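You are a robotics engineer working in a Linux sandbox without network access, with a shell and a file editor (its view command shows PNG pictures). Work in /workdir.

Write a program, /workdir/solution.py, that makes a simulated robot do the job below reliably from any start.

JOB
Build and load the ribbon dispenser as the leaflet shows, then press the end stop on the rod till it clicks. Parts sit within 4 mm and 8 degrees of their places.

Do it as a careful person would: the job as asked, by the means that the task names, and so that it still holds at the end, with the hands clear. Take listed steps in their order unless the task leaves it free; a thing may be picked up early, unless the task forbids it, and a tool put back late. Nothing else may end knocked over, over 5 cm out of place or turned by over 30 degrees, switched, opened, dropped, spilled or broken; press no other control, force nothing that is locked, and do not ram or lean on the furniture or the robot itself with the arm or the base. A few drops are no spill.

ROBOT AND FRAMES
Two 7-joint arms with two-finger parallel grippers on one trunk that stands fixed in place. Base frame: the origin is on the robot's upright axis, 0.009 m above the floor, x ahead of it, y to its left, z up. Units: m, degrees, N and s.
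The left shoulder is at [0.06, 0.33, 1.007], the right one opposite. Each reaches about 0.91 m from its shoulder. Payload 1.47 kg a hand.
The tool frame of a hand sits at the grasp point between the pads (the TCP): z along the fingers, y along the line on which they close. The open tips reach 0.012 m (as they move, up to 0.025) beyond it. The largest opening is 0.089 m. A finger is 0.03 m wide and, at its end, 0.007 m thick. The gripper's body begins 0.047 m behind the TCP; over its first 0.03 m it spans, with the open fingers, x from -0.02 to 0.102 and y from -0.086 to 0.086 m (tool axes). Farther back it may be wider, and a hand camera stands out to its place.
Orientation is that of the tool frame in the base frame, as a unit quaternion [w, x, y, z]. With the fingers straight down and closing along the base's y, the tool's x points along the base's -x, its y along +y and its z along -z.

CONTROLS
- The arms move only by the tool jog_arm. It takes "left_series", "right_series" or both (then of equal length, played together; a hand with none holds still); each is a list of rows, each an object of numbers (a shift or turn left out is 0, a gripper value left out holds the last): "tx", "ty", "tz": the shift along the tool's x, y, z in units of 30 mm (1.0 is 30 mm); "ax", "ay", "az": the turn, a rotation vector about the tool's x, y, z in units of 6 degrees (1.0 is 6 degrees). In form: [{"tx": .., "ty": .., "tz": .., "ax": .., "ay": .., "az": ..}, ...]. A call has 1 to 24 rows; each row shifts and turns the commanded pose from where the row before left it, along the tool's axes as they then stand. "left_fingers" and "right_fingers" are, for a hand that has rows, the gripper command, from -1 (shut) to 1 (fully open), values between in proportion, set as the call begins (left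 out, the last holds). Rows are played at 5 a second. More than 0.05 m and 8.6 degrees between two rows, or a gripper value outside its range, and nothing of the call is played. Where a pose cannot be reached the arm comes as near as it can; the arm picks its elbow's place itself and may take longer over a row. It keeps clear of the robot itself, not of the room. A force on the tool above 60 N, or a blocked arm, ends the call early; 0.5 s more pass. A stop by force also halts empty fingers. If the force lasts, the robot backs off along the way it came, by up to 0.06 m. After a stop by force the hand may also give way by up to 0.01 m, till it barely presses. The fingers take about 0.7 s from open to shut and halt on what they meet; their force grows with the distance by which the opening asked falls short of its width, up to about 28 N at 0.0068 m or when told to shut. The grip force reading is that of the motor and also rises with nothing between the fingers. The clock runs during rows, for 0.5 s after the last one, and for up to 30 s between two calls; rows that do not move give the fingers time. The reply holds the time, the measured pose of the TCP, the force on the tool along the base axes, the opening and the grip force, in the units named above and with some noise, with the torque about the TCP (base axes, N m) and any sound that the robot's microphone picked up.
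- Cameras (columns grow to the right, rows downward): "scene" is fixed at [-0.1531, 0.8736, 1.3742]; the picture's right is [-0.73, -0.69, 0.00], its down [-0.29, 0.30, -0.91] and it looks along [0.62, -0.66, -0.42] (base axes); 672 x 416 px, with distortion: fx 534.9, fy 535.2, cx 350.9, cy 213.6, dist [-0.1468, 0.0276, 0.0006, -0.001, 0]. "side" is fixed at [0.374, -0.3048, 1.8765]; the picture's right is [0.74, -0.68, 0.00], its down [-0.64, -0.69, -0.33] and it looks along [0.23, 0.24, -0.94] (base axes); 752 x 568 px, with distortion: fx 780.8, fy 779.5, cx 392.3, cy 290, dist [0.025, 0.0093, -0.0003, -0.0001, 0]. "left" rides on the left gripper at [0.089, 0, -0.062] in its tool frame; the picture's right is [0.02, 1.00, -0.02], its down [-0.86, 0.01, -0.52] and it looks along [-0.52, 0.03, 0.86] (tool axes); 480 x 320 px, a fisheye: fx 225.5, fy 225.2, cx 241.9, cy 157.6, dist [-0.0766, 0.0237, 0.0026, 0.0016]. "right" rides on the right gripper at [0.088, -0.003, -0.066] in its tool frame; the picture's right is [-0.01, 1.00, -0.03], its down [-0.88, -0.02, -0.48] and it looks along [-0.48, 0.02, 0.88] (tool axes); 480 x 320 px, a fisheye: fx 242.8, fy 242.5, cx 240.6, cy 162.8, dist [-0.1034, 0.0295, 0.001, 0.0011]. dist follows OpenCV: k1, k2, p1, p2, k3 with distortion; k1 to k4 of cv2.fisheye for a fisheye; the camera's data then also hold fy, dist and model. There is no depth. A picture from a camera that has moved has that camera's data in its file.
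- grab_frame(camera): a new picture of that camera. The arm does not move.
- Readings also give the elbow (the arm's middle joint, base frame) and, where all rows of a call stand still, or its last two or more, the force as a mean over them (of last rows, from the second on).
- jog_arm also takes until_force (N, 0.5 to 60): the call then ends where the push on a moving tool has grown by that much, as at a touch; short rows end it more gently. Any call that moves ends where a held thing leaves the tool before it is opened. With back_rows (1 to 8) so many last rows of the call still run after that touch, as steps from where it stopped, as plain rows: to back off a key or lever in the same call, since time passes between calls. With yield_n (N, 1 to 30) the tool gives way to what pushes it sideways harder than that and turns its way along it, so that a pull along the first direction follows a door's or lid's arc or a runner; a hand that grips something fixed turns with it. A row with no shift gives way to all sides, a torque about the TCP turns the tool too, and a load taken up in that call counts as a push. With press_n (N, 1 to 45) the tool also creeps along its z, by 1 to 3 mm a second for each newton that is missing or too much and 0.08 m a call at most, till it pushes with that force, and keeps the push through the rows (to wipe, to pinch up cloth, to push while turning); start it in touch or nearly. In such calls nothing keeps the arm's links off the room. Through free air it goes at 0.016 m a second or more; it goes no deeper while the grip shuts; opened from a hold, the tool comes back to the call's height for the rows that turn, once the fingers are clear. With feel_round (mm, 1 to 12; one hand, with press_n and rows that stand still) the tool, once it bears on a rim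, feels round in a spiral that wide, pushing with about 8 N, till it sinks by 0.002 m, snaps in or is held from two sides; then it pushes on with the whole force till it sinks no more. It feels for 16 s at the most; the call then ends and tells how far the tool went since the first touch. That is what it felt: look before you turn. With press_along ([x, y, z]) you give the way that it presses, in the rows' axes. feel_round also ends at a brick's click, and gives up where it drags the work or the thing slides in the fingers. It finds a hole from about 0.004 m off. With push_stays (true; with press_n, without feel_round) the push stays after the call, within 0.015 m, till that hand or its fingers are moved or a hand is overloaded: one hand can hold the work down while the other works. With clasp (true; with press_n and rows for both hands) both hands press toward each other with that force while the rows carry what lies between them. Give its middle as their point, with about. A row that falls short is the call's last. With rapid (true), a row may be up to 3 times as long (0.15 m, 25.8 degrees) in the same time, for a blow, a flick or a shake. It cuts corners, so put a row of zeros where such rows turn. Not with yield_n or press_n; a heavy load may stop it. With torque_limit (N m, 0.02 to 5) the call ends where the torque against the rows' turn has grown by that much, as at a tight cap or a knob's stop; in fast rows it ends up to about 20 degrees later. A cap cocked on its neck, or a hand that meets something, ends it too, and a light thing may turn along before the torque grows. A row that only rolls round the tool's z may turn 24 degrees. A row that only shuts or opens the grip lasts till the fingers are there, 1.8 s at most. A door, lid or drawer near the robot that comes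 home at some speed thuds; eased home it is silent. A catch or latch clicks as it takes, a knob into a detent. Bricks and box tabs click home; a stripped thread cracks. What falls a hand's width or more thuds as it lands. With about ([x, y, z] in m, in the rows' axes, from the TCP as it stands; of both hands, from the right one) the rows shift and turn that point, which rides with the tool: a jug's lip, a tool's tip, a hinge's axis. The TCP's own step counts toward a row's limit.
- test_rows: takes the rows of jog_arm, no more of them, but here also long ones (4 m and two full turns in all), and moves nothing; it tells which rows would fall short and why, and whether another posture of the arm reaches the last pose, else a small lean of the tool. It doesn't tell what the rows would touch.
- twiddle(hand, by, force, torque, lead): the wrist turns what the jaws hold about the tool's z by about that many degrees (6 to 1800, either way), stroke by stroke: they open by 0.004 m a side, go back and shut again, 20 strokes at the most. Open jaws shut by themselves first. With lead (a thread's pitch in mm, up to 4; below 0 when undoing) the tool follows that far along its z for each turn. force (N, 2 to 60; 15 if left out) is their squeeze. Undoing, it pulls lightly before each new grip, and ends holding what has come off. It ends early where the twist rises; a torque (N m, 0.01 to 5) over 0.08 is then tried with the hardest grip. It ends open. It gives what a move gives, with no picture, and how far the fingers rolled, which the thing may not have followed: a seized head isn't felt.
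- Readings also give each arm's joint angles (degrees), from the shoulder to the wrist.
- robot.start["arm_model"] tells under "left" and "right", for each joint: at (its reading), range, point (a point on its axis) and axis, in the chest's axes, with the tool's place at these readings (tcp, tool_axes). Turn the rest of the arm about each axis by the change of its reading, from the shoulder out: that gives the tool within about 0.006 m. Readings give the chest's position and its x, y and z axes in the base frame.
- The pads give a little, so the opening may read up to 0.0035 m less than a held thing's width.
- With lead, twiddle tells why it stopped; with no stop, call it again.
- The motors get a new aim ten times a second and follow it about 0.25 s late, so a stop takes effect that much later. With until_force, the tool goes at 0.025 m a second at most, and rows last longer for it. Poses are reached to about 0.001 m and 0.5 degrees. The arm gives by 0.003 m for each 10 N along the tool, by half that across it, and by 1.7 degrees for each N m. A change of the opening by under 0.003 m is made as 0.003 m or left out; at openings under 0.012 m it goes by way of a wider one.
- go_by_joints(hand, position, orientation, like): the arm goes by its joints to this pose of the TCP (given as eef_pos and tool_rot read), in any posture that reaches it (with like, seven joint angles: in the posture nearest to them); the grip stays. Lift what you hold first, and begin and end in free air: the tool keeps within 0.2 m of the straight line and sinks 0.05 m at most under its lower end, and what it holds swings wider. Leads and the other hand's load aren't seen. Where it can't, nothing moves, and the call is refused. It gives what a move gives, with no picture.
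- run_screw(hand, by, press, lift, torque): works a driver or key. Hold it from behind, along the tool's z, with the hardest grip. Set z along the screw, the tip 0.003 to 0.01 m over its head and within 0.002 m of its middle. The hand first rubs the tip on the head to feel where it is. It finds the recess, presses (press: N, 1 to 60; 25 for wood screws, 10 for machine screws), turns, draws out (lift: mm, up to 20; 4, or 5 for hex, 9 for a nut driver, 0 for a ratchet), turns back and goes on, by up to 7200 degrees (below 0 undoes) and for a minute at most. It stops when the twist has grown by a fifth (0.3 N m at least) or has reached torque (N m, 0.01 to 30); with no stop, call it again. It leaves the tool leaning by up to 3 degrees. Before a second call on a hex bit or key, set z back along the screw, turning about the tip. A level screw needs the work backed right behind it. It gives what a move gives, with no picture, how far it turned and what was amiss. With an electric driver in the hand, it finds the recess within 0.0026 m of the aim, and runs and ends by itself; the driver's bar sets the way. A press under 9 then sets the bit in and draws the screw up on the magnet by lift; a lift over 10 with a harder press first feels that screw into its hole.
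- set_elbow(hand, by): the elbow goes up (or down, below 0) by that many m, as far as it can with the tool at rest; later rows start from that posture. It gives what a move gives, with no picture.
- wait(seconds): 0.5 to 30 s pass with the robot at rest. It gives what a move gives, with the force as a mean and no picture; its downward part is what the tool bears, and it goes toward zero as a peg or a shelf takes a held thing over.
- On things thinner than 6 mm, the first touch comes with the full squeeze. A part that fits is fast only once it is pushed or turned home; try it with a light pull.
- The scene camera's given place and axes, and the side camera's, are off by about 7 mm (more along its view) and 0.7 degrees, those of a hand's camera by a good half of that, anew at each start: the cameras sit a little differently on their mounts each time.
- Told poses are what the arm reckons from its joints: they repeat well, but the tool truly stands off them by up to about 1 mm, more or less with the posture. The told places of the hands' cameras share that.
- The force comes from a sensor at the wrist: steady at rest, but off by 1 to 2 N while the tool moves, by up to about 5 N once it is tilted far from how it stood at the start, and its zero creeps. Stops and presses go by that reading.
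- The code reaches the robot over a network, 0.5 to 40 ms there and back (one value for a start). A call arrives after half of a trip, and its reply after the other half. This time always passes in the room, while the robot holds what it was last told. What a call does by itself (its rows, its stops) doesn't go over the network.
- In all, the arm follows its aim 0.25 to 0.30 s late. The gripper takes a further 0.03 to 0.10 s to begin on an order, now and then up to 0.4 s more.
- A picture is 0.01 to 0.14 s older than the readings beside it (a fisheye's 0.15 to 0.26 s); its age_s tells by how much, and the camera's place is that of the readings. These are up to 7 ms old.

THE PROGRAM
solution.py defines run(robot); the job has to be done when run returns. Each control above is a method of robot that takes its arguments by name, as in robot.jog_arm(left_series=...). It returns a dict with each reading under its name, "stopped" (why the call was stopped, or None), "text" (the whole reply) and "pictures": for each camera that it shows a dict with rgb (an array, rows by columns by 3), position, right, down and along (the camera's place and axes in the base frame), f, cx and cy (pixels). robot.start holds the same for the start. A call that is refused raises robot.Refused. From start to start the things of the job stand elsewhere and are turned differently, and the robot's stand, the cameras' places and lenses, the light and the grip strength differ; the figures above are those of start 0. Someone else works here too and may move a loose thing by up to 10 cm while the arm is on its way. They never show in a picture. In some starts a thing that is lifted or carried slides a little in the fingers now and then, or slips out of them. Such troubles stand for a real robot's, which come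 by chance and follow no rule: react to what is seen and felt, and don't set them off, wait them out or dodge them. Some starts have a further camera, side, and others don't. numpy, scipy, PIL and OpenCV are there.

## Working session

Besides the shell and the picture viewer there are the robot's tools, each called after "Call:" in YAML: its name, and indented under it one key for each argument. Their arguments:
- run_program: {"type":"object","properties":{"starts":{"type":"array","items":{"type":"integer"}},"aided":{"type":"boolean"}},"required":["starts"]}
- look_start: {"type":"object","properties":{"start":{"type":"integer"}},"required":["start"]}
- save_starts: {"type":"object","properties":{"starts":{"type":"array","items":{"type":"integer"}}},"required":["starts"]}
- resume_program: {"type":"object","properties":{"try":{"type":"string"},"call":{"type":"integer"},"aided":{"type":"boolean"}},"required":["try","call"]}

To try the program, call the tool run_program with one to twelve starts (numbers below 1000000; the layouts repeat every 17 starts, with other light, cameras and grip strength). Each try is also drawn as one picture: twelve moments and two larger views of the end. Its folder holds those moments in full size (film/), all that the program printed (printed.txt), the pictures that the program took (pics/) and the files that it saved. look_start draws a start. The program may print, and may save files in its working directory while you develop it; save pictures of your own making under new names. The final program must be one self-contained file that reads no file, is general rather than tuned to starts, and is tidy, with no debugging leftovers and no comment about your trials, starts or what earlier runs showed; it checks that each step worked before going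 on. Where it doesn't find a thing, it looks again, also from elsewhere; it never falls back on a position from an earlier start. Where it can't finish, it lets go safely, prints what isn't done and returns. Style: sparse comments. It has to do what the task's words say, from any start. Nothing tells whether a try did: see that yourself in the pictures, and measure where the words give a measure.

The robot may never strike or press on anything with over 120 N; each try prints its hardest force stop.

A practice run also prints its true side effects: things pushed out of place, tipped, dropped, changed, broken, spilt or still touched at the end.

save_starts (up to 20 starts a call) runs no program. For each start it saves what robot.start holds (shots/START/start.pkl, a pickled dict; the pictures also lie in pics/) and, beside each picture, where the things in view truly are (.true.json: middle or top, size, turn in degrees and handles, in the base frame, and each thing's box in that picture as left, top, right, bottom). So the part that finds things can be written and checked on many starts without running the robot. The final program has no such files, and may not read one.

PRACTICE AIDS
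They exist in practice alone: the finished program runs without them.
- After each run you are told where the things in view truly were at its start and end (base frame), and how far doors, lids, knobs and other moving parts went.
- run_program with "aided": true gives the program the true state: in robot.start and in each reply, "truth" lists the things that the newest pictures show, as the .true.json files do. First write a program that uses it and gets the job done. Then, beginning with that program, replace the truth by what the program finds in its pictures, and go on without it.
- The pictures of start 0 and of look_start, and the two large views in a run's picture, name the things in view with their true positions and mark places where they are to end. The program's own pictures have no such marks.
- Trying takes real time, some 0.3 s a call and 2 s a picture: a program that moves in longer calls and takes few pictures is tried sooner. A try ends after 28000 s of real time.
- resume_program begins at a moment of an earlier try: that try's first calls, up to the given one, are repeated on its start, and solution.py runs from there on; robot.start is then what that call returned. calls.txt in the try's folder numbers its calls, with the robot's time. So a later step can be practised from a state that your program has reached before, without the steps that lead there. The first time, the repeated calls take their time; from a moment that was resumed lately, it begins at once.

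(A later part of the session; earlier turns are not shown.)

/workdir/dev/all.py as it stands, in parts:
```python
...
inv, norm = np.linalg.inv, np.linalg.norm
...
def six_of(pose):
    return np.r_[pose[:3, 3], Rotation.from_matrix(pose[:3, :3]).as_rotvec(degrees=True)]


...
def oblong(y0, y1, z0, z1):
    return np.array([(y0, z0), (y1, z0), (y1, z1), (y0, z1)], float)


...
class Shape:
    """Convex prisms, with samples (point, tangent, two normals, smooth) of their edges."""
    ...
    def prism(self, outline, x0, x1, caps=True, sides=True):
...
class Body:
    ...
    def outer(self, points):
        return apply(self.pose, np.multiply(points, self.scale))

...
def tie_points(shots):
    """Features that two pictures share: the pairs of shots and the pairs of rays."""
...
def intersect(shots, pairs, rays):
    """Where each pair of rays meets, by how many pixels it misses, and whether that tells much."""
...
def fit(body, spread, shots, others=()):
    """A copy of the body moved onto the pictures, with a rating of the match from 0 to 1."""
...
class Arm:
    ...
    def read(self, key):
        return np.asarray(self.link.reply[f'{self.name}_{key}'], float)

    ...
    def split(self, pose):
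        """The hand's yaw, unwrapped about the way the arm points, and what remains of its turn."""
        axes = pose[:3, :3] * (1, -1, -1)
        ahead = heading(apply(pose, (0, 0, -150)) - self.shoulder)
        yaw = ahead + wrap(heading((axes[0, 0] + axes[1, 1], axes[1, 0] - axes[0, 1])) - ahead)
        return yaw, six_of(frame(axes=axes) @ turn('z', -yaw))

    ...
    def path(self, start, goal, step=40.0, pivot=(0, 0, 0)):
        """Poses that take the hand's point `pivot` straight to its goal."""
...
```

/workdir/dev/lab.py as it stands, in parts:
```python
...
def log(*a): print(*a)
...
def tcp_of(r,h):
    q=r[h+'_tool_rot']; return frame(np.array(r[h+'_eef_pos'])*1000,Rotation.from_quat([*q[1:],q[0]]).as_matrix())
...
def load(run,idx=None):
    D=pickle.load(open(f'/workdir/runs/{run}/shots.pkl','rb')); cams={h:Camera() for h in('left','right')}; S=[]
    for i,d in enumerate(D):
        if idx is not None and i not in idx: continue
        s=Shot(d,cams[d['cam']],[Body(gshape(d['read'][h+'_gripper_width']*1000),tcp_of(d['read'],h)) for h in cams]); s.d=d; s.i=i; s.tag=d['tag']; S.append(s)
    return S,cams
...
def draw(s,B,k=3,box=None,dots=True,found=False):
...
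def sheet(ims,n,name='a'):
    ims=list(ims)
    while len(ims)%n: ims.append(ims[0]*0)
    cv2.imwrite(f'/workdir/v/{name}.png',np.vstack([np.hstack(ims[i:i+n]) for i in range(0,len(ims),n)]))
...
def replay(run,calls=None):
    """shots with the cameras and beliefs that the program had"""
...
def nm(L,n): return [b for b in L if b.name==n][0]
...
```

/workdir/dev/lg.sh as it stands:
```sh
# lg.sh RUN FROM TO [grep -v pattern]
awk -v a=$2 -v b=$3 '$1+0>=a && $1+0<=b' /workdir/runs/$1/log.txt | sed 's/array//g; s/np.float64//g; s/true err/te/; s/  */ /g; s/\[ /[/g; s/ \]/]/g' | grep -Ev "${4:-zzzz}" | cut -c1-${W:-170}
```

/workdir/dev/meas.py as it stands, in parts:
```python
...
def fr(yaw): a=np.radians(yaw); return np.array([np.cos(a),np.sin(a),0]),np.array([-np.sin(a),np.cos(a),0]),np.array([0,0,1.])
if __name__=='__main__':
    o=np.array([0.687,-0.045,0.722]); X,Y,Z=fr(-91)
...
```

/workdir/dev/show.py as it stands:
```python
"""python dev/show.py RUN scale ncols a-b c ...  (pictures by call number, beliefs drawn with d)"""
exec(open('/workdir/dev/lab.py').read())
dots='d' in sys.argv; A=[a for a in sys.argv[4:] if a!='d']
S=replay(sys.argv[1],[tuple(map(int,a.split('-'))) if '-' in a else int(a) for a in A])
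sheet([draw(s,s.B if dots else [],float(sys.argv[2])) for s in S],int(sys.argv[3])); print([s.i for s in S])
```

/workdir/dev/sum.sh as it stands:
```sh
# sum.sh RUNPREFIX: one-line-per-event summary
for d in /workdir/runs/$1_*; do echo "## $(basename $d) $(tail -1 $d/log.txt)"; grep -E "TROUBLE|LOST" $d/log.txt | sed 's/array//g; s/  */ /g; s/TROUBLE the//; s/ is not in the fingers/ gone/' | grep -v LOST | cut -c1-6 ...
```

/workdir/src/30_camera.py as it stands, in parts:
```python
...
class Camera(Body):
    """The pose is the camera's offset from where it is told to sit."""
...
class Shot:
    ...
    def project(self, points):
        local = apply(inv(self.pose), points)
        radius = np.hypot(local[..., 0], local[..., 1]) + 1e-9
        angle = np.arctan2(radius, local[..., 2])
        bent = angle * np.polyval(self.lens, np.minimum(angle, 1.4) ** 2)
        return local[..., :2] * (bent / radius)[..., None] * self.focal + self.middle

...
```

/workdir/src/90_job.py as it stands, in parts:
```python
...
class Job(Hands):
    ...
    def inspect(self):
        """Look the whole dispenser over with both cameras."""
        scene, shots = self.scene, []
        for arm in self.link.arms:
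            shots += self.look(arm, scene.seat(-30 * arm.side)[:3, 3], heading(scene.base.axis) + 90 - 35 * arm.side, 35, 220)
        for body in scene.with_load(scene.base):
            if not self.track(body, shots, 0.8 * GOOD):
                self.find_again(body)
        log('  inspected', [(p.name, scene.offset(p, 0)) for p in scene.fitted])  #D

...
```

```bash
cd /workdir
W=150 bash dev/lg.sh 022_start7 84 580 'weight|gripped|seated|track (base|divider) 0.[5-9]|watch|place' | head -60
```

```text
85 mark base (0, 35.5, 19) left 0.014905452728271484
85 take base left 1.6 w 70 yaw 8 -90 tilt roll [10. 0.] [620. 52.2 713.4]
93 down [-0.5 -0.6 -0.6 -0.2 -0.2 -0.] False
95 ! jog_arm ['stopped in row 6 (left hand): the held thing left the tool; the commanded pose is now the measured one']
95 LOST base 42.2 [704.1 93.1 738.1] []
95 TROUBLE the base is not in the fingers 
98 LOST base 0.0 [638.4 -40.1 741.8] []
100 == finding the base
115 review base [(0.77, ([705. , 93.2, 713.7]), 0.0), (0.17, ([640.5, -35.8, 741.]), -0.0)]
128 review base [(0.78, ([704.6, 93.4, 713.]), 0.0), (0.19, ([640.5, -33. , 741.2]), -0.0)]
128 found 0.78 [704.6 93.4 713.] [1. 0.1 -0.] [-0.4 -0.6 -0.6]
128 == setting the base
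133 mark base (0, 35.5, 19) left 0.003168642520904541
133 take base left 2.56 w 70 yaw 8 -90 tilt roll [20. 0.] [620. 52.6 713.4]
141 down [0.2 -0.2 -0.3 -0. 0.2 0.1] False
146 set down [0.5 -0. -0.2]
153 == setting the base
158 mark base (0, -35.5, 19) left 0.41454488039016724
158 == fitting divider 1
158 take divider right 0.58 w 6 yaw 26 0 tilt roll [21. -0.2] [621.4 -8.1 751.8]
166 down [-0.4 -0.2 -0.3 -0.1 0.3 -0.2] False
186 slot 18.5 15.6 -0.8 0
192 == fitting divider 2
192 take divider right 0.56 w 6 yaw 24 0 tilt roll [20.1 -0.2] [620.5 17.8 751.5]
202 down [-0.3 0.3 -0.4 0.1 0. 0.1] False
221 slot 19.0 15.9 -0.7 0
227 == fitting divider 3
227 take divider right 0.54 w 6 yaw 31 0 tilt roll [19.5 -0.1] [620.4 44. 751.6]
237 down [0.2 -0.4 0.3 0. 0.1 0.] False
256 slot 19.0 15.6 -0.8 0
263 == fitting divider 4
263 take divider right 0.52 w 6 yaw 20 0 tilt roll [19.8 0.] [619.7 70.4 751.6]
271 down [-0.3 0.1 -0.2 -0.2 -0. -0.1] False
280 track base 0.25 [-16.3 -8.2 0.1] te [13.5 -99.3 -0.3]
294 review base [(0.63, ([590.4, 131.7, 713.2]), 0.0), (0.24, ([615.5, 34.4, 714.4]), -0.0)]
308 review base [(0.67, ([590.3, 131.1, 713.1]), 0.0)]
308 found 0.67 [590.3 131.1 713.1] [-0. -1. 0.] [0.3 -0.9 -0.5]
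317 track base 0.23 [-16.3 -1. -0.4] te [7.1 -95.9 -0.9]
327 swing refused left [490.2 25.9 873.4]
328 ! jog_arm ['left hand out of reach, approached as far as the arm can']
329 ! jog_arm ['left hand out of reach, approached as far as the arm can']
329 off goal left [57.7 -141.9 -61.7 -29.8 -3.2 17.7] None
330 ! jog_arm ['left hand out of reach, approached as far as the arm can']
330 off goal left [57.7 -141.9 -61.7 -29.8 -3.2 17.7] None
331 ! jog_arm ['left hand out of reach, approached as far as the arm can']
333 review base [(0.66, ([566.6, 226. , 712.9]), 0.0)]
347 track red 0.09 [-2. 1.6 -0.2] te [6.6 -75.5 0.6]
347 track yellow 0.22 [1. -4.2 0.1] te [-0.3 -100.4 1.4]
347 track blue 0.15 [2.2 3.5 -1.3] te [10.2 -95.8 -1.9]
347 shifted red 0.8 [-8. 76.8 -1.1] [-0.8 0.6 0.1]
347 shifted yellow 0.76 [1.1 96.1 -0.8] [1. 0.2 0.]
347 shifted blue 0.34 [-22.6 84. 29.8] [-0.1 -0.2 -1.]
347 review base [(0.68, ([566.5, 225.2, 713.5]), 0.0), (0.26, ([595.2, 132.5, 712.1]), 0.0)]
347 found 0.68 [566.5 225.2 713.5] [-0.1 -1. 0.] [-0.5 -0.8 -0.1]
350 ! jog_arm ['right hand out of reach, approached as far as the arm can']
350 off goal right [1. 7.4 -0.2 0.2 -0.2 -0.] None
351 ! jog_arm ['right hand out of reach, approached as far as the arm can']
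351 off goal right [0.3 6.9 0.4 0.2 -0.2 -0.] None
352 ! jog_arm ['right hand out of reach, approached as far as the arm can']
352 TROUBLE the right hand did not get to its pose 
```

```bash
cd /workdir; W=150 bash dev/lg.sh 022_start7 263 280; python dev/show.py 022_start7 1.3 2 276-280 312-317 d
```

```text
263 track base 0.75 [-0.6 -4.3 -0.2] te [-0.2 -0. -0.4]
263 track divider 0.8 [0.3 3.7 -0.2] te [-1.4 -0.7 -0.7]
263 seated? divider [-0.3 -0.1 -1.] 0.4
263 == fitting divider 4
263 take divider right 0.52 w 6 yaw 20 0 tilt roll [19.8 0.] [619.7 70.4 751.6]
268 track divider 0.78 [-0.2 -0.2 -0.] te [0. -0.5 0.6]
271 down [-0.3 0.1 -0.2 -0.2 -0. -0.1] False
272 gripped 5.4 5.8
273 weight 0.4
280 track base 0.25 [-16.3 -8.2 0.1] te [13.5 -99.3 -0.3]
[278, 280, 315, 317]
```

View /workdir/v/a.png

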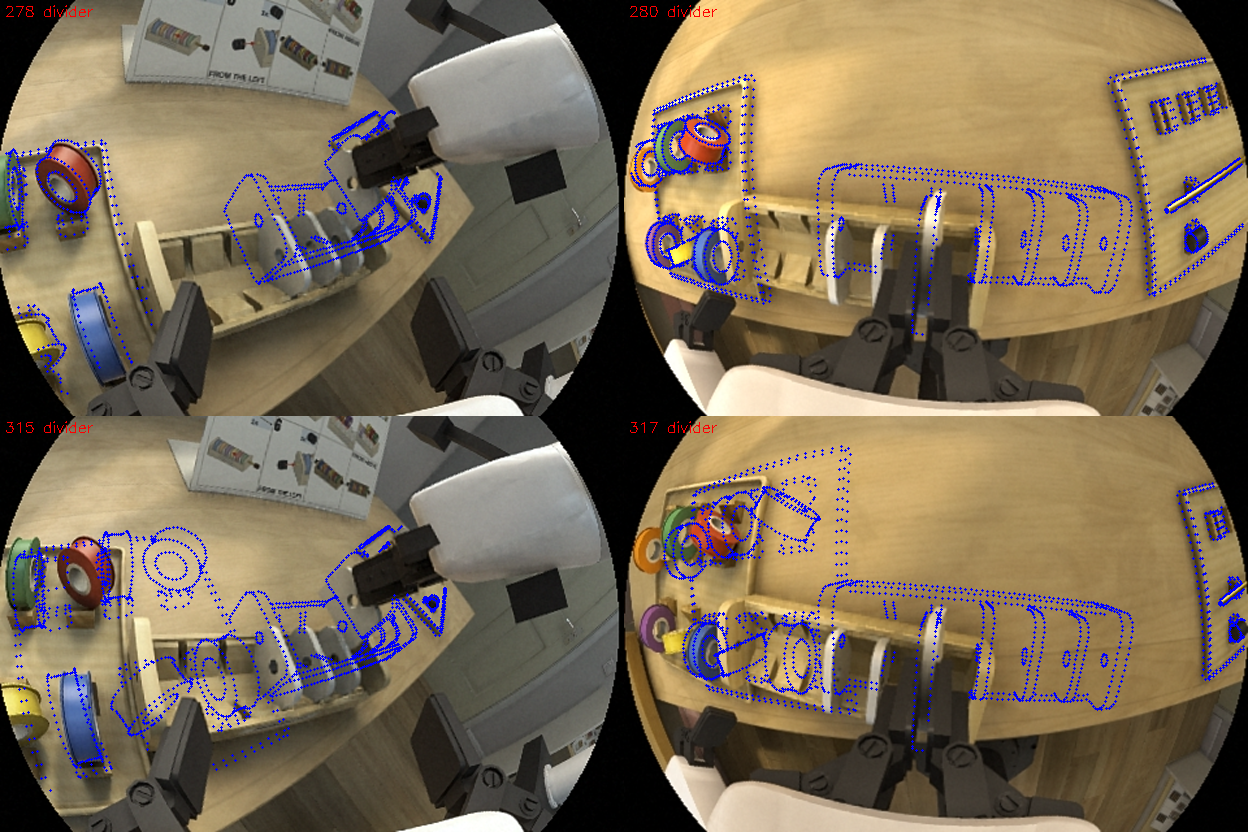

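```bash
cd /workdir; W=150 bash dev/lg.sh 022_start7 353 545 'weight|seated|track base 0.[5-9]|place|mark' | grep -v "^4[0-7]" | head -40;  W=150 bash dev/lg.sh 022_start5 228 350 'weight|seated|track (base|rod|stop) 0.[5-9]|place|mark|review' | grep -v 'track divider 0.[6-9] \[-\?0' | head -30
```

```text
355 set down [7.4 3.5 43.1]
361 track divider 0.1 [-1.9 1.9 -0.] te None
376 review divider [(0.83, ([676.6, 22.5, 715.8]), -1.0), (0.74, ([600.8, 41.1, 751.2]), 0.0), (0.67, ([597.4, -20. , 751.4]), -0.0)]
376 found 0.83 [676.6 22.5 715.8] [0. -0. -1.] [-0.3 0.2 -0.1]
376 == setting the base
377 swing refused left [382.2 246.4 873.4]
381 track base 0.31 [15.8 14.5 0.7] te [-18.7 198.7 0.6]
395 track blue 0.06 [1.5 3.5 -0.4] te [5.5 -162.8 -1.]
395 shifted blue 0.71 [-3.9 166.1 0.7] [0.2 1. 0.]
395 review base [(0.7, ([600.2, 40.7, 713.7]), 0.0), (0.17, ([563.3, 231. , 715.5]), 0.0)]
484 track divider 0.86 [-0.2 0.3 0.3] te [-0.6 0. -0.1]
484 review divider [(0.77, ([599.8, 73.9, 751.2]), 0.0), (0.49, ([672.8, 26.2, 725.5]), -1.0), (0.44, ([593.8, -10.1, 759.6]), -1.0)]
484 found 0.77 [599.8 73.9 751.2] [0. 1. 0.] [-0.1 -0. -0.1]
484 == fitting divider 5
484 take divider left 4.09 w 41 yaw 10 -30 tilt roll [0.3 0.5] [700. 0. 716.3]
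489 track divider 0.73 [-0.3 -0.4 0.] te [-1. -0.4 -0.]
495 down [0. 0.2 3.4 0. 0.3 0.] False
496 gripped 40.8 40.7
500 set down [0.6 -0.7 -0.1]
507 track divider 0.79 [1.2 -0.8 0.1] te [0.1 -0.3 0.5]
507 take divider right 4.09 w 58 yaw 60 30 tilt roll [0.2 -0.5] [700. 0. 716.3]
513 track divider 0.8 [0.7 0.2 0.2] te [0.7 -0.1 0.8]
519 down [-0.5 -0.2 4.9 -0. 0.3 -0.2] False
520 gripped 57.5 57.5
524 set down [0.6 -0.7 0.7]
531 track divider 0.76 [1. -1. 1.1] te [0.6 -0.2 1.5]
531 take divider right 3.78 w 58 yaw 30 30 tilt roll [9.4 0.] [700. 0. 716.3]
535 track divider 0.75 [-0.1 -0.2 -1.] te [0.4 -0.4 0.6]
541 down [-1.3 -0.7 4. 0.1 -0. 0.1] False
542 gripped 57.5 57.5
231 found 0.8 [621.3 50. 766.2] [0. 1. -0.] [-0.6 0. -0.3]
231 == fitting divider 4
231 take divider right 2.24 w 6 yaw -26 0 tilt roll [19.6 -0.4] [620.7 81. 767.2]
235 track divider 0.75 [-0.3 0.5 0.1] te [-0.3 0.4 -0.4]
238 down [3.5 0.1 -11.4 -0.1 0. 0.] True
239 TROUBLE the fingers met something beside the divider 
241 == finding the divider
255 track divider 0.69 [0. -0.2 0.3] te [0.1 -0.5 -0.3]
255 found 0.63 [680. -252.2 759.2] [0.4 0.9 0.] [0. -0.1 -0.3]
255 == fitting divider 4
255 take divider right 2.84 w 6 yaw -23 0 tilt roll [9.7 0.3] [620.7 81. 767.2]
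260 track divider 0.73 [-0.4 0.6 0.1] te [-0.4 0.2 -0.2]
263 down [2. -0.9 -10.1 0.1 0.2 0.1] True
264 TROUBLE the fingers met something beside the divider 
266 == finding the divider
280 track divider 0.64 [-0.2 -0.2 0.4] te [-0.2 -0.3 0.1]
280 found 0.64 [676. -274.2 759.6] [0.4 0.9 0.] [0. -0.2 0.1]
280 == fitting divider 4
280 take divider right 3.52 w 6 yaw 154 180 tilt roll [0.3 0.2] [620.7 81. 767.2]
285 track divider 0.72 [0.6 1.8 -0.2] te [0.4 1.4 -0.1]
288 down [0.3 0. -10.1 -0. 0.1 0.] True
289 TROUBLE the fingers met something beside the divider 
291 == finding the divider
305 track divider 0.71 [0. 0.1 -0.5] te [0. -0.1 -0.4]
305 found 0.65 [679.9 -252.1 759.] [0.4 0.9 0.] [-0.1 -0. -0.5]
305 == fitting divider 4
305 take divider right 3.48 w 6 yaw -26 0 tilt roll [39.8 -0.5] [620.7 81. 767.2]
310 track divider 0.65 [-0.7 0.3 0.1] te [-0.7 0.2 -0.3]
313 down [9.7 -0.8 -11. 0.1 0.3 -0.1] True
314 TROUBLE the fingers met something beside the divider 
```

```bash
cd /workdir; W=150 bash dev/lg.sh 022_start5 195 231 'weight|track (base|rod|stop) 0.[5-9]|place|mark' | head -12; W=150 bash dev/lg.sh 022_start5 330 440 'weight|seated|track|place|mark|review|watch|==' | head -30; sed -n '236,240p' runs/022_start5/calls.txt | cut -c1-250; cat > /tmp/t5.py <<'EOF'
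exec(open('/workdir/dev/lab.py').read())
S=replay('022_start5',[235,(242,255)])
ims=[cv2.getRectSubPix(draw(s,s.B,4,dots=k==0),(330,330),tuple(map(float,s.project(np.array([678,-263,750.]))*4))) for k,s in enumerate(S)]
sheet(ims,4)
EOF
python /tmp/t5.py
```

```text
199 watch 0.46 in hand [0. -0.8 0.3 -0.6 0. -0.] base [-1.1 0.8 0.7] part [-0.9 1. -0.1]
209 slot 19.9 16.2 -0.8 0
215 track divider 0.31 [-1.9 4.1 -0.6] te [-3.6 -0.7 -1.1]
231 review divider [(0.8, ([621.3, 50. , 766.2]), -0.0), (0.48, ([797. , -20. , 787.6]), -0.9), (0.47, ([619.7, 47.7, 772.]), 0.0)]
231 found 0.8 [621.3 50. 766.2] [0. 1. -0.] [-0.6 0. -0.3]
231 seated? divider [-0.2 0.9 -1.] 0.1
231 == fitting divider 4
231 take divider right 2.24 w 6 yaw -26 0 tilt roll [19.6 -0.4] [620.7 81. 767.2]
330 found 0.64 [679.8 -252.2 759.1] [0.4 0.9 0.] [-0.1 -0.1 -0.4]
330 take divider right 3.91 w 6 yaw -23 0 tilt roll [29.8 -0.1] [620.7 81. 767.2]
340 down [7. -0.1 -11.5 0.1 -0. -0.2] True
341 TROUBLE the fingers met something beside the divider 
357 found 0.65 [676.3 -274.5 758.9] [0.4 0.9 0.] [-0.7 -0.4 -0.6]
357 take divider right 1.03 w 59 yaw -113 -90 tilt roll [-0.4 0.6] [520. -100. 755.1]
376 found 0.6 [676.2 -274. 759.3] [0.4 0.9 0.] [-0.7 0.1 -0.1]
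381 down [0.7 0.5 0.8 -0.1 -0. -0.1] False
382 gripped 59.2 58.9
388 set down [0.9 0.2 -0.2]
395 take divider right 0.54 w 6 yaw 0 0 tilt roll [9.6 0.5] [620.7 81. 767.2]
403 down [0.2 -0.5 0. -0. 0. 0.1] False
404 gripped 6.0 5.8
422 slot 19.6 16.1 -0.8 0
428 take divider right 2.16 w 6 yaw 155 -1 tilt roll [20.6 0.] [621.4 108.7 766.8]
436 down [0.2 0.2 0.1 0.2 0.1 0.] False
437 gripped 6.0 5.8
236 341.1 s jog_arm
237 342.2 s jog_arm
238 344.1 s jog_arm
239 345.2 s jog_arm
240 346.6 s jog_arm
```

View /workdir/v/a.png

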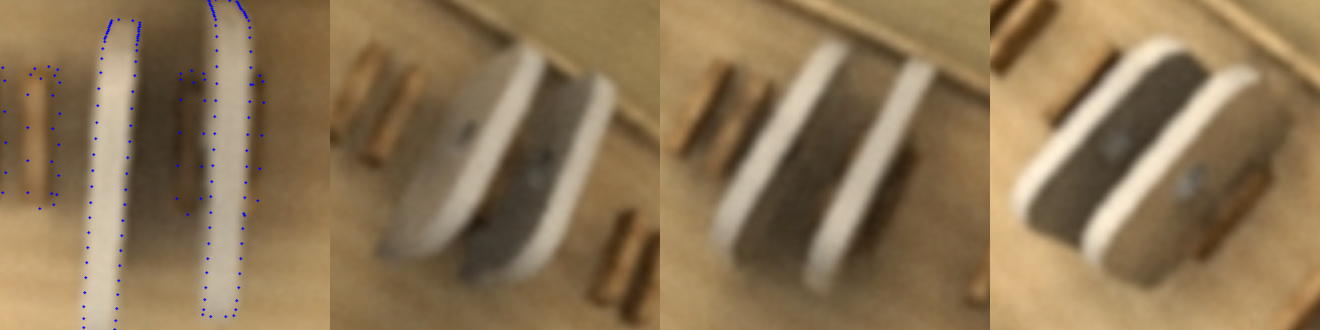

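```bash
cd /workdir; W=130 bash dev/lg.sh 022_start12 500 1700 'weight|track|place|review|down|gripped|found|inspected' | grep -v -E '^(8[6-9]|9[0-9]|10[0-7]|12[0-9]|13[0-4]). watch' | sed 's/ base \[.*//' | awk '/slid/{print $1,$2,$3,$4,$5,$6; next} /press/{next} {print}' | head -70; for r in 3 5 9 11 15; do grep -h -E "slid|mark stop" runs/022_start$r/log.txt | sed 's/  */ /g' | cut -c1-45 | tr '\n' ';'; grep press runs/022_start$r/log.txt | tail -1; done
```

```text
504 seated? purple [3.1 0.3 0.1] 1.5
504 == checking the dispenser
514 == threading the rod
514 take rod right 0.31 w 20 yaw -72 -90 tilt roll [-0.4 -0.] [620.2 -147.7 751.3]
538 watch 0.59 in hand [1.1 -1.7 2.1 -0. -1.2 -0.4]
548 pushed [0.2 1.2 -0.8] [-0.6 -5.6 -1.] [-1.6 4.9 0.8]
557 seated? rod [0.9 -0.1 -0.2] 0.0
557 == checking the dispenser
567 == putting on the end stop
572 mark stop (10.2, 0, 0) right 0.12764501571655273
572 take stop right 1.18 w 20 yaw -73 -90 tilt roll [-2.2 0.2] [560. 20. 725.9]
597 take stop left 0.53 w 20 yaw 89 90 tilt roll [0.4 0.] [620. -32.8 752.4]
603 take stop left 0.52 w 20 yaw 90 90 tilt roll [1.2 0.] [620. -32.8 752.4]
621 watch 0.57 in hand [3.5 1.8 -3.4 0. -0.6 1.5]
631 slid 11.6 [-5.8 0.6 -1.3]
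642 watch 0.5 in hand [-0.2 0.1 0. 0. 0.4 -0.5]
650 slid 11.8 [-6.7 0.6 -3.3]
661 watch 0.56 in hand [-0.1 -0.2 -0.1 -0. 0.2 0.1]
669 slid 11.9 [-6.3 0.6 0.3]
680 watch 0.55 in hand [-0.1 0.1 0. -0. 0.1 0.1]
690 slid 12.0 [-5.8 2.7 -1.2]
701 watch 0.54 in hand [0. -0.2 -0.4 0. 0.2 -0.3]
711 slid 11.7 [-7.2 -2.7 -1.9]
713 TROUBLE the end stop did not go onto the rod 
725 == checking the dispenser
735 == threading the rod
735 take rod right 0.32 w 20 yaw -90 -90 tilt roll [0. 0.] [620.2 -143.4 752.4]
757 watch 0.49 in hand [-0.5 -1.1 -1.7 -0. -0.8 -0.4]
767 pushed [204.3 -0.3 -0.2] [-0.5 -0.5 -1.4] [-1.1 2.3 -0.6]
783 watch 0.57 in hand [-0. -1.1 0.4 0. 0.2 0.4]
793 pushed [203.7 -0.2 -1.] [-1.1 -0.3 -1.5] [-1.1 1.4 -1.2]
809 watch 0.54 in hand [-0.5 0.2 0.1 0. 0.3 0.1]
819 pushed [202.7 0.5 2.] [-0.3 -1.3 -1.7] [-1.2 3.5 -0.2]
836 watch 0.58 in hand [0.7 -0.3 -0.8 -0. -0.7 -0.1]
845 pushed [202.9 0.8 -2.5] [-0.7 -0.6 -1.4] [-1.1 2.8 -0.5]
872 pushed [203.3 3.2 -0.8] [-0.6 -0.5 -1.3] [-0.9 2.7 -0.6]
897 pushed [-0.2 -1.1 -1.3] [-0.5 -4.6 -0.1] [-2. 4.5 -0.1]
905 seated? rod [1.4 -0.7 -0.2] 0.0
905 == checking the dispenser
915 == putting on the end stop
920 mark stop (-10.2, 0, 0) left 0.18402349948883057
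947 mark stop (10.2, 0, 0) left 0.19468224048614502
973 mark stop (-10.2, 0, 0) left 0.854459822177887
973 take stop left 0.69 w 20 yaw 88 88 tilt roll [1.6 -0.2] [626.1 -33.4 752.4]
978 take stop left 0.73 w 20 yaw 89 88 tilt roll [1.8 -0.2] [626.1 -33.4 752.4]
1006 slid 11.6 [-6.8 0.7 -1.6]
1011 swing refused right [479.8 -86.3 875.7]
1027 slid 11.7 [-6.8 0.7 -3.3]
1047 slid 11.5 [-6.4 1.4 1.8]
1066 slid 11.6 [-6.2 2.5 -1.9]
1085 slid 11.9 [-7.2 -1.5 -2.2]
1087 TROUBLE the end stop did not go onto the rod 
1099 == checking the dispenser
1109 == threading the rod
1109 take rod right 0.32 w 20 yaw -92 -92 tilt roll [0.1 0.] [623.6 -143.9 752.3]
1133 watch 0.54 in hand [-1.2 -1.6 -1.1 0. -0.1 -0.3]
1143 pushed [203.6 -0.6 0.9] [-0.7 -0.2 -1.2] [-1.1 1.1 -0.9]
1159 watch 0.55 in hand [0.3 -0.5 0.1 -0. -0.1 0.2]
1169 pushed [-0.9 1.3 1.6] [-0.7 -5. -2.6] [-1.4 5.3 -0.3]
1177 seated? rod [0.6 -0. -0.4] 0.0
1177 == checking the dispenser
1187 == putting on the end stop
1192 mark stop (-10.2, 0, 0) left 0.1690453886985779
1219 mark stop (10.2, 0, 0) left 0.16623049974441528
1245 mark stop (-10.2, 0, 0) left 0.9069957733154297
1245 take stop left 0.82 w 20 yaw 90 88 tilt roll [0.9 -1.4] [626.9 -31.2 752.3]
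1273 slid 11.5 [-5.7 0.4 -0.]
1294 slid 11.7 [-6.2 1. -2.3]
1315 slid 11.5 [-6.8 1. 0.8]
1336 slid 11.6 [-5.9 2.6 -1.6]
478 mark stop (-10.2, 0, 0) right 0.929195940;578 slid 3.3 [ 1.6 0.6 -2.1] [-1.6 0.3 -0.5] ;616   press 14.2 -0.4
712 mark stop (-10.2, 0, 0) right 0.892353653;758 mark stop (-10.2, 0, 0) right 0.903407573;786 slid 0.7 [ 4.3 0.6 -1.3] [0.2 0.6 0.9] [ ;832   press 38.4 1.9
576 mark stop (-10.2, 0, 0) right 0.011150896;632 slid 2.9 [ 0.4 0.5 -1.9] [ 0.1 -1.7 0.3] ;672   press 21.0 0.8
580 mark stop (-10.2, 0, 0) right 0.974743366;612 slid -0.6 [ 3.6 -0.3 0.1] [-0.6 -1.6 -0.3;653   press 22.5 1.0
559 mark stop (-10.2, 0, 0) right 0.959050238;612 slid 2.1 [ 0.8 0.3 -1.4] [ 0.5 -1.5 0.2] ;651   press 19.4 -0.9
```

```bash
cd /workdir; W=150 bash dev/lg.sh 022_start12 1357 1700 'weight|track|place|review|down|gripped|found|inspected|==|watch' | cut -c1-70 | tail -22 | grep -v press;  W=150 bash dev/lg.sh 022_start12 915 950 'zzz' | cut -c1-100 | head; cat > /tmp/t5.py <<'EOF'
exec(open('/workdir/dev/lab.py').read())
S=replay('022_start12',[572,920,947,973,1192,1219,1245,(615,621),(992,996)])
ims=[]
for s in S:
    st=nm(s.B,'stop'); im=draw(s,[st],5,dots=False); im=(255*(im/255.)**.55).astype(np.uint8)
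    im=cv2.getRectSubPix(im,(240,240),tuple(map(float,s.project(st.centre)*5))); cv2.putText(im,str(s.i),(4,16),0,.5,(0,0,255),1); ims.append(im)
sheet(ims,6)
EOF
python /tmp/t5.py
```

```text
1462 pushed [206. 0.8 2.4] [-0.5 -1. -1.2] [-1.4 1.7 -1.2]
1487 pushed [204.4 -0.3 -2.2] [-0.4 -0.5 -1.6] [-1.8 2.5 -0.8]
1513 pushed [202.5 2. -1.] [-0.4 -0.8 -1.6] [-1.6 3.2 -0.5]
1540 pushed [-0.3 -1.2 -1.1] [-1.7 -5.7 -0.1] [-0.8 4.3 -1.]
1548 seated? rod [0.7 0.6 -0.9] 0.2
1563 mark stop (-10.2, 0, 0) left 0.1591591238975525
1590 mark stop (10.2, 0, 0) left 0.8866984844207764
1590 take stop left 0.71 w 20 yaw 89 87 tilt roll [3.5 -0.2] [635.1 -2
1595 take stop left 0.74 w 20 yaw -90 -93 tilt roll [-3.2 0.1] [635.1 
1600 take stop left 0.69 w 20 yaw -91 -93 tilt roll [-1.4 0.2] [635.1 
1626 slid 1.6 [2.5 0.9 -2.] [-0.8 -2. -0.1] [-0.9 2.1 -1.5]
1633 seated? stop [-2.4 -0.7 -1.5] 1.6
1667 ! jog_arm ['snap']
1683 END True robot 2474 real 3188 cpu 222
915 track base 0.51 [1.1 0.4 -1.] te [0.2 -1.4 2.5]
915 track red 0.52 [0.1 -0.1 -0.] te [-0.2 -0.2 2.4]
915 track orange 0.65 [0.2 -0.2 -0.3] te [0.8 -2. 1.9]
915 track yellow 0.58 [0.3 -0.4 -0.1] te [0.4 -2.6 1.7]
915 track green 0.68 [0.1 0.1 -0.1] te [0.1 -2.3 1.6]
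915 track blue 0.68 [0.2 -0.5 0.] te [-0. -2.4 1.7]
915 track purple 0.62 [-1.8 0.5 0.4] te [0.2 -4.7 0.6]
915 track divider 0.67 [0.2 0.6 -0.] te [0.2 -1.6 1.5]
915 track divider 0.73 [-0.1 0.2 -0.2] te [0.2 -1.9 1.9]
915 track divider 0.52 [-0.1 0.3 0.] te [-0.5 -2.1 1.9]
```

View /workdir/v/a.png

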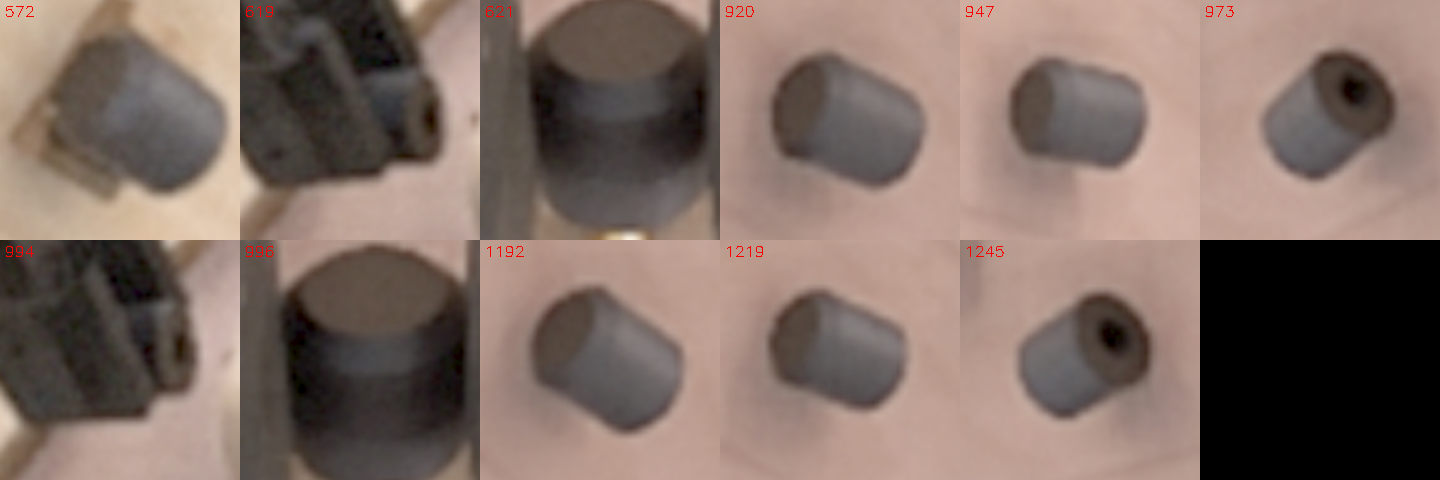

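```bash
cd /workdir; cat > dev/te.py <<'EOF'
import re,sys,glob,numpy as np
np.set_printoptions(precision=1,suppress=True)
for f in sorted(glob.glob(f'/workdir/runs/{sys.argv[1]}_*/log.txt')):
    t=open(f).read(); sc=re.findall(r'scene.*',t)[-1]
    m=re.findall(r'track base (0\.[5-9]\d*).*true err \[(.*?)\]',t)
    if m:
        E=np.array([[float(x) for x in e.split()] for _,e in m]); print(f.split('/')[-2],len(E),round(np.mean([float(r) for r,_ in m]),2),E.mean(0),E.std(0),re.sub(' +',' ',sc)[5:])
EOF
python dev/te.py 022; python dev/te.py 017; cat > /tmp/t6.py <<'EOF'
exec(open('/workdir/dev/lab.py').read())
for run in sys.argv[1:]:
    S=replay(run,[(0,84)]); S=[s for s in S if not s.tag or s.tag.startswith('the whole')]; cams=list({s.d['cam']:s.camera for s in S}.items()); cams.sort()
    pairs,rays=tie_points(S); P,miss,sound=intersect(S,pairs,rays); ok=sound&(abs(miss)<.8)
    cross=np.array([S[i].camera is not S[j].camera for i,j in pairs])
    print(run,len(S),ok.sum(),(ok&cross).sum(),(ok&(P[:,2]<790)&(P[:,2]>700)&(P[:,0]<830)).sum(),round(np.median(abs(miss[sound&(abs(miss)<3)])),2),*[six_of(c.pose) for _,c in cams])
EOF
python /tmp/t6.py 022_start12 022_start3 022_start5 022_start9
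```

```text
022_start10 1 0.69 [-1.4  0.8  0.6] [0. 0. 0.]  717.8 0.989 [-1.4 0.2 0.4] [0.32, 0.25, 0.27] 1678
022_start11 36 0.68 [0.5 0.5 1.7] [1.1 1.  0.7]  721.7 1.012 [0.4 0.5 2. ] [0.23, 0.21, 0.25] 1419
022_start12 72 0.6 [ 0.1 -1.8  2.7] [1.3 0.9 1. ]  715.7 0.969 [-1.4 -1.2 3.7] [0.18, 0.21, 0.27] 1910
022_start15 34 0.68 [-0.4 -0.3  2.9] [1.  0.7 0.7]  731.0 1.012 [-1. -0.8 2.2] [0.24, 0.25, 0.3] 1016
022_start3 33 0.72 [-0.3 -0.6  1.4] [0.4 0.6 0.3]  723.3 0.963 [-0.5 -0.8 1.1] [0.25, 0.28, 0.31] 1960
022_start5 36 0.65 [-0.4  0.   0.7] [0.6 0.3 0.2]  727.7 1.006 [-0.3 -0. 0.8] [0.27, 0.22, 0.22] 1646
022_start7 17 0.74 [-0.4 -0.5 -0.3] [0.3 0.5 0.2]  713.4 0.981 [-0.1 0. -0.2] [0.25, 0.22, 0.28] 2365
022_start9 35 0.68 [ 0.4 -0.8  1.1] [0.3 0.4 0.4]  725.9 0.974 [ 0.4 -0.1 1.1] [0.2, 0.21, 0.27] 3166
017_start0 77 0.66 [-0.6  0.8 -0.7] [0.4 0.3 0.3]  710.0 0.964 [-0.7 1.1 -1.1] [0.18, 0.25, 0.24] 1664
017_start1 35 0.65 [ 0.2 -1.   0.8] [0.3 0.4 0.3]  719.9 0.974 [ 0.5 -0.3 1.1] [0.23, 0.23, 0.28] 1622
017_start14 36 0.66 [ 0.4 -0.1  0.6] [0.3 0.6 0.5]  722.7 0.998 [0.6 0.5 0.5] [0.22, 0.17, 0.27] 2380
017_start2 34 0.69 [-0.4 -1.   0. ] [0.4 0.5 0.4]  714.9 1.031 [-0.4 -0.8 -0.4] [0.22, 0.25, 0.27] 1803
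017_start4 54 0.67 [ 0.  -0.6  0.9] [0.3 0.2 0.3]  711.3 0.995 [ 0.1 -1.1 1. ] [0.21, 0.18, 0.24] 2680
017_start6 48 0.7 [-0.1 -0.4  0.5] [0.3 0.3 0.2]  714.8 0.96 [-0.2 -0.4 0.5] [0.23, 0.25, 0.27] 1913
022_start12 20 3741 1388 798 0.31 [ 4.1   1.08 -3.05 -0.13  0.02  0.37] [ 5.77  0.44  5.71 -0.36 -0.45 -0.28]
022_start3 20 4232 1817 860 0.19 [-0.82  5.97  2.22 -0.31 -0.19  0.  ] [ 0.06 -3.32  3.23 -0.08 -0.21 -0.3 ]
022_start5 20 3529 1232 810 0.22 [ 4.32 -0.46  3.13  0.12 -0.26  0.21] [ 4.52 -3.31 -3.47 -0.19 -0.18 -0.08]
022_start9 20 5370 2241 1033 0.2 [ 3.15  0.01  1.28  0.22 -0.21  0.12] [ 5.33  2.7  -3.33  0.12  0.21  0.27]
```

```bash
cd /workdir; cat > /tmp/t5.py <<'EOF'
exec(open('/workdir/dev/lab.py').read())
ims=[]
F=Shape(2)
for side in (-1,1): F.prism(oblong(*sorted((side*44.35,side*51.35)),12.5-30,12.5),-15,15)
for run in ('022_start7','022_start12'):
    s=replay(run,[(0,12)])[1]; b=Body(F,s.tcp); s.grippers=[]; s.rgb=(255*(s.rgb/255.)**.5).astype(np.uint8)
    im=draw(s,[b],4)
    for side in (-1,1): ims.append(cv2.getRectSubPix(im,(340,400),tuple(map(float,s.project(b.outer((0,side*47,-3)))*4))))
sheet(ims,4)
EOF
python /tmp/t5.py
```

```text
(no output)
```

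View /workdir/v/a.png

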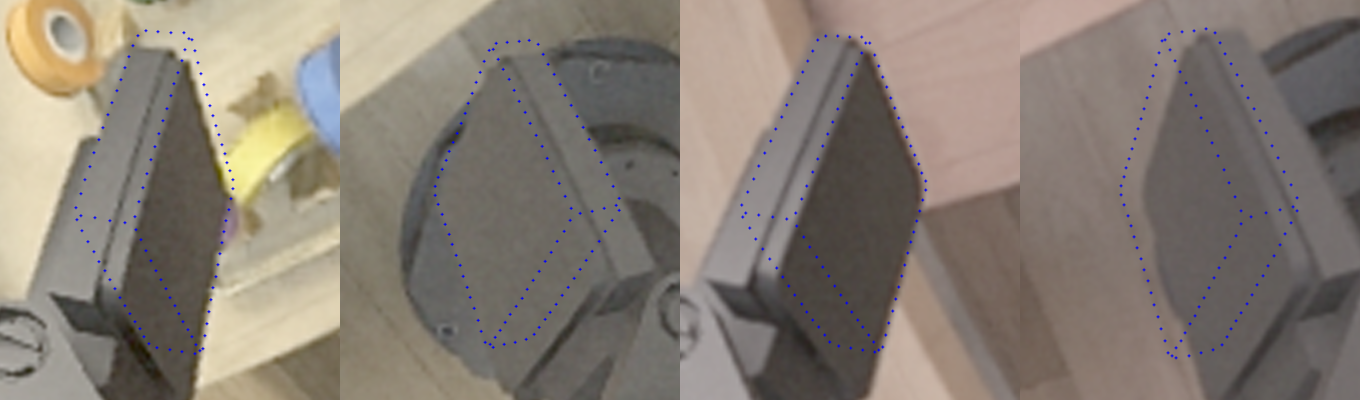

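```bash
cd /workdir
cat > /tmp/t7.py <<'EOF'
exec(open('/workdir/dev/lab.py').read())
import os
if not os.path.exists('/tmp/means.pkl'):
    M=[]
    for f in sorted(glob.glob('/workdir/runs/0[12][27]_*/marks.pkl')):
        D=pickle.load(open(f.replace('marks','shots'),'rb')); run=f.split('/')[-2]
        for h in ('left','right'):
            own=[d for d in D[:20] if d['cam']==h]; d=dict(own[0]); d['rgb']=np.mean([o['rgb'] for o in own],0).round().astype(np.uint8); M.append((run,h,d,D[-1]['cams'][h][0]))
    pickle.dump(M,open('/tmp/means.pkl','wb'))
M=pickle.load(open('/tmp/means.pkl','rb'))
def fingers(tip=11,length=40,half=15,thick=7,inner=44.35):
    F=Shape(1.5)
    for side in (-1,1): F.prism(oblong(side*inner,side*(inner+thick),tip-length,tip),-half,half)
    return F
S=[]
for run,h,d,p in M:
    c=Camera(); c.pose=p; s=Shot(d,c,[]); s.tcp=tcp_of(d['read'],h); s.i=run[9:]+h[0]; S.append(s)
if __name__=='__main__':
    ims=[]; E=[]
    for s in S:
        b=fit(Body(fingers(),s.tcp),(5,5,5,0,0,.7),[s]); E.append(six_of(inv(s.tcp)@b.pose)); print(s.i,round(b.rating,2),E[-1][[0,1,2,5]].round(1),end='; ')
        if len(ims)<4:
            s.rgb=(255*(s.rgb/255.)**.5).astype(np.uint8); im=draw(s,[b],4)
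            for side in (-1,1): ims.append(cv2.getRectSubPix(im,(300,420),tuple(map(float,s.project(b.outer((0,side*47,-7)))*4))))
    print(np.mean(E,0),np.std(E,0)); sheet(ims,4)
EOF
python /tmp/t7.py
```

```text
0l 0.51 [ 0.8  0.3 -1.2 -0.3]; 0r 0.48 [-0.5 -0.6 -0.6  0.1]; 1l 0.47 [ 0.5  0.5 -0.5  0.4]; 1r 0.48 [ 1.2  0.5 -1.3 -0.2]; 14l 0.46 [ 0.8  0.5 -1.3  0. ]; 14r 0.53 [ 0.9  0.5 -0.5 -0.2]; 2l 0.48 [ 1.2  0.5 -0.4 -0.4]; 2r 0.48 [-0.2  0.3 -0.6  0. ]; 4l 0.48 [ 1.5  0.8 -1.2 -0.1]; 4r 0.5 [ 0.6  0.6 -1.  -0.3]; 6l 0.58 [ 1.   0.9 -0.1  0.2]; 6r 0.5 [ 0.1  0.5 -1.   0.3]; 10l 0.48 [ 0.9  0.1 -2.2  0.5]; 10r 0.54 [ 0.6 -0.2 -0.8  0.1]; 11l 0.48 [ 2.8  0.6 -1.9  0.6]; 11r 0.41 [ 1.8  0.2 -1.   0.8]; 12l 0.44 [ 4.7  1.1 -1.7 -0.5]; 12r 0.43 [ 2.7  1.8 -2.3 -1.1]; 15l 0.42 [ 1.8  0.9 -3.  -0.1]; 15r 0.47 [ 1.5  0.3 -2.3 -0.2]; 3l 0.44 [2.2 1.5 0.2 0.5]; 3r 0.54 [-0.1 -0.2 -1.7  0.2]; 5l 0.5 [ 1.5  0.6 -1.8 -0.3]; 5r 0.45 [ 0.6  0.8 -1.2  0.2]; 7l 0.53 [ 0.3  0.1 -0.6  0. ]; 7r 0.48 [ 1.7  0.7 -0.3 -0.3]; 9l 0.55 [ 1.   0.  -1.4 -0.7]; 9r 0.47 [ 1.3  0.2  0.  -0.8]; [ 1.18  0.5  -1.13 -0.    0.   -0.07] [1.03 0.49 0.76 0.   0.   0.43]
```

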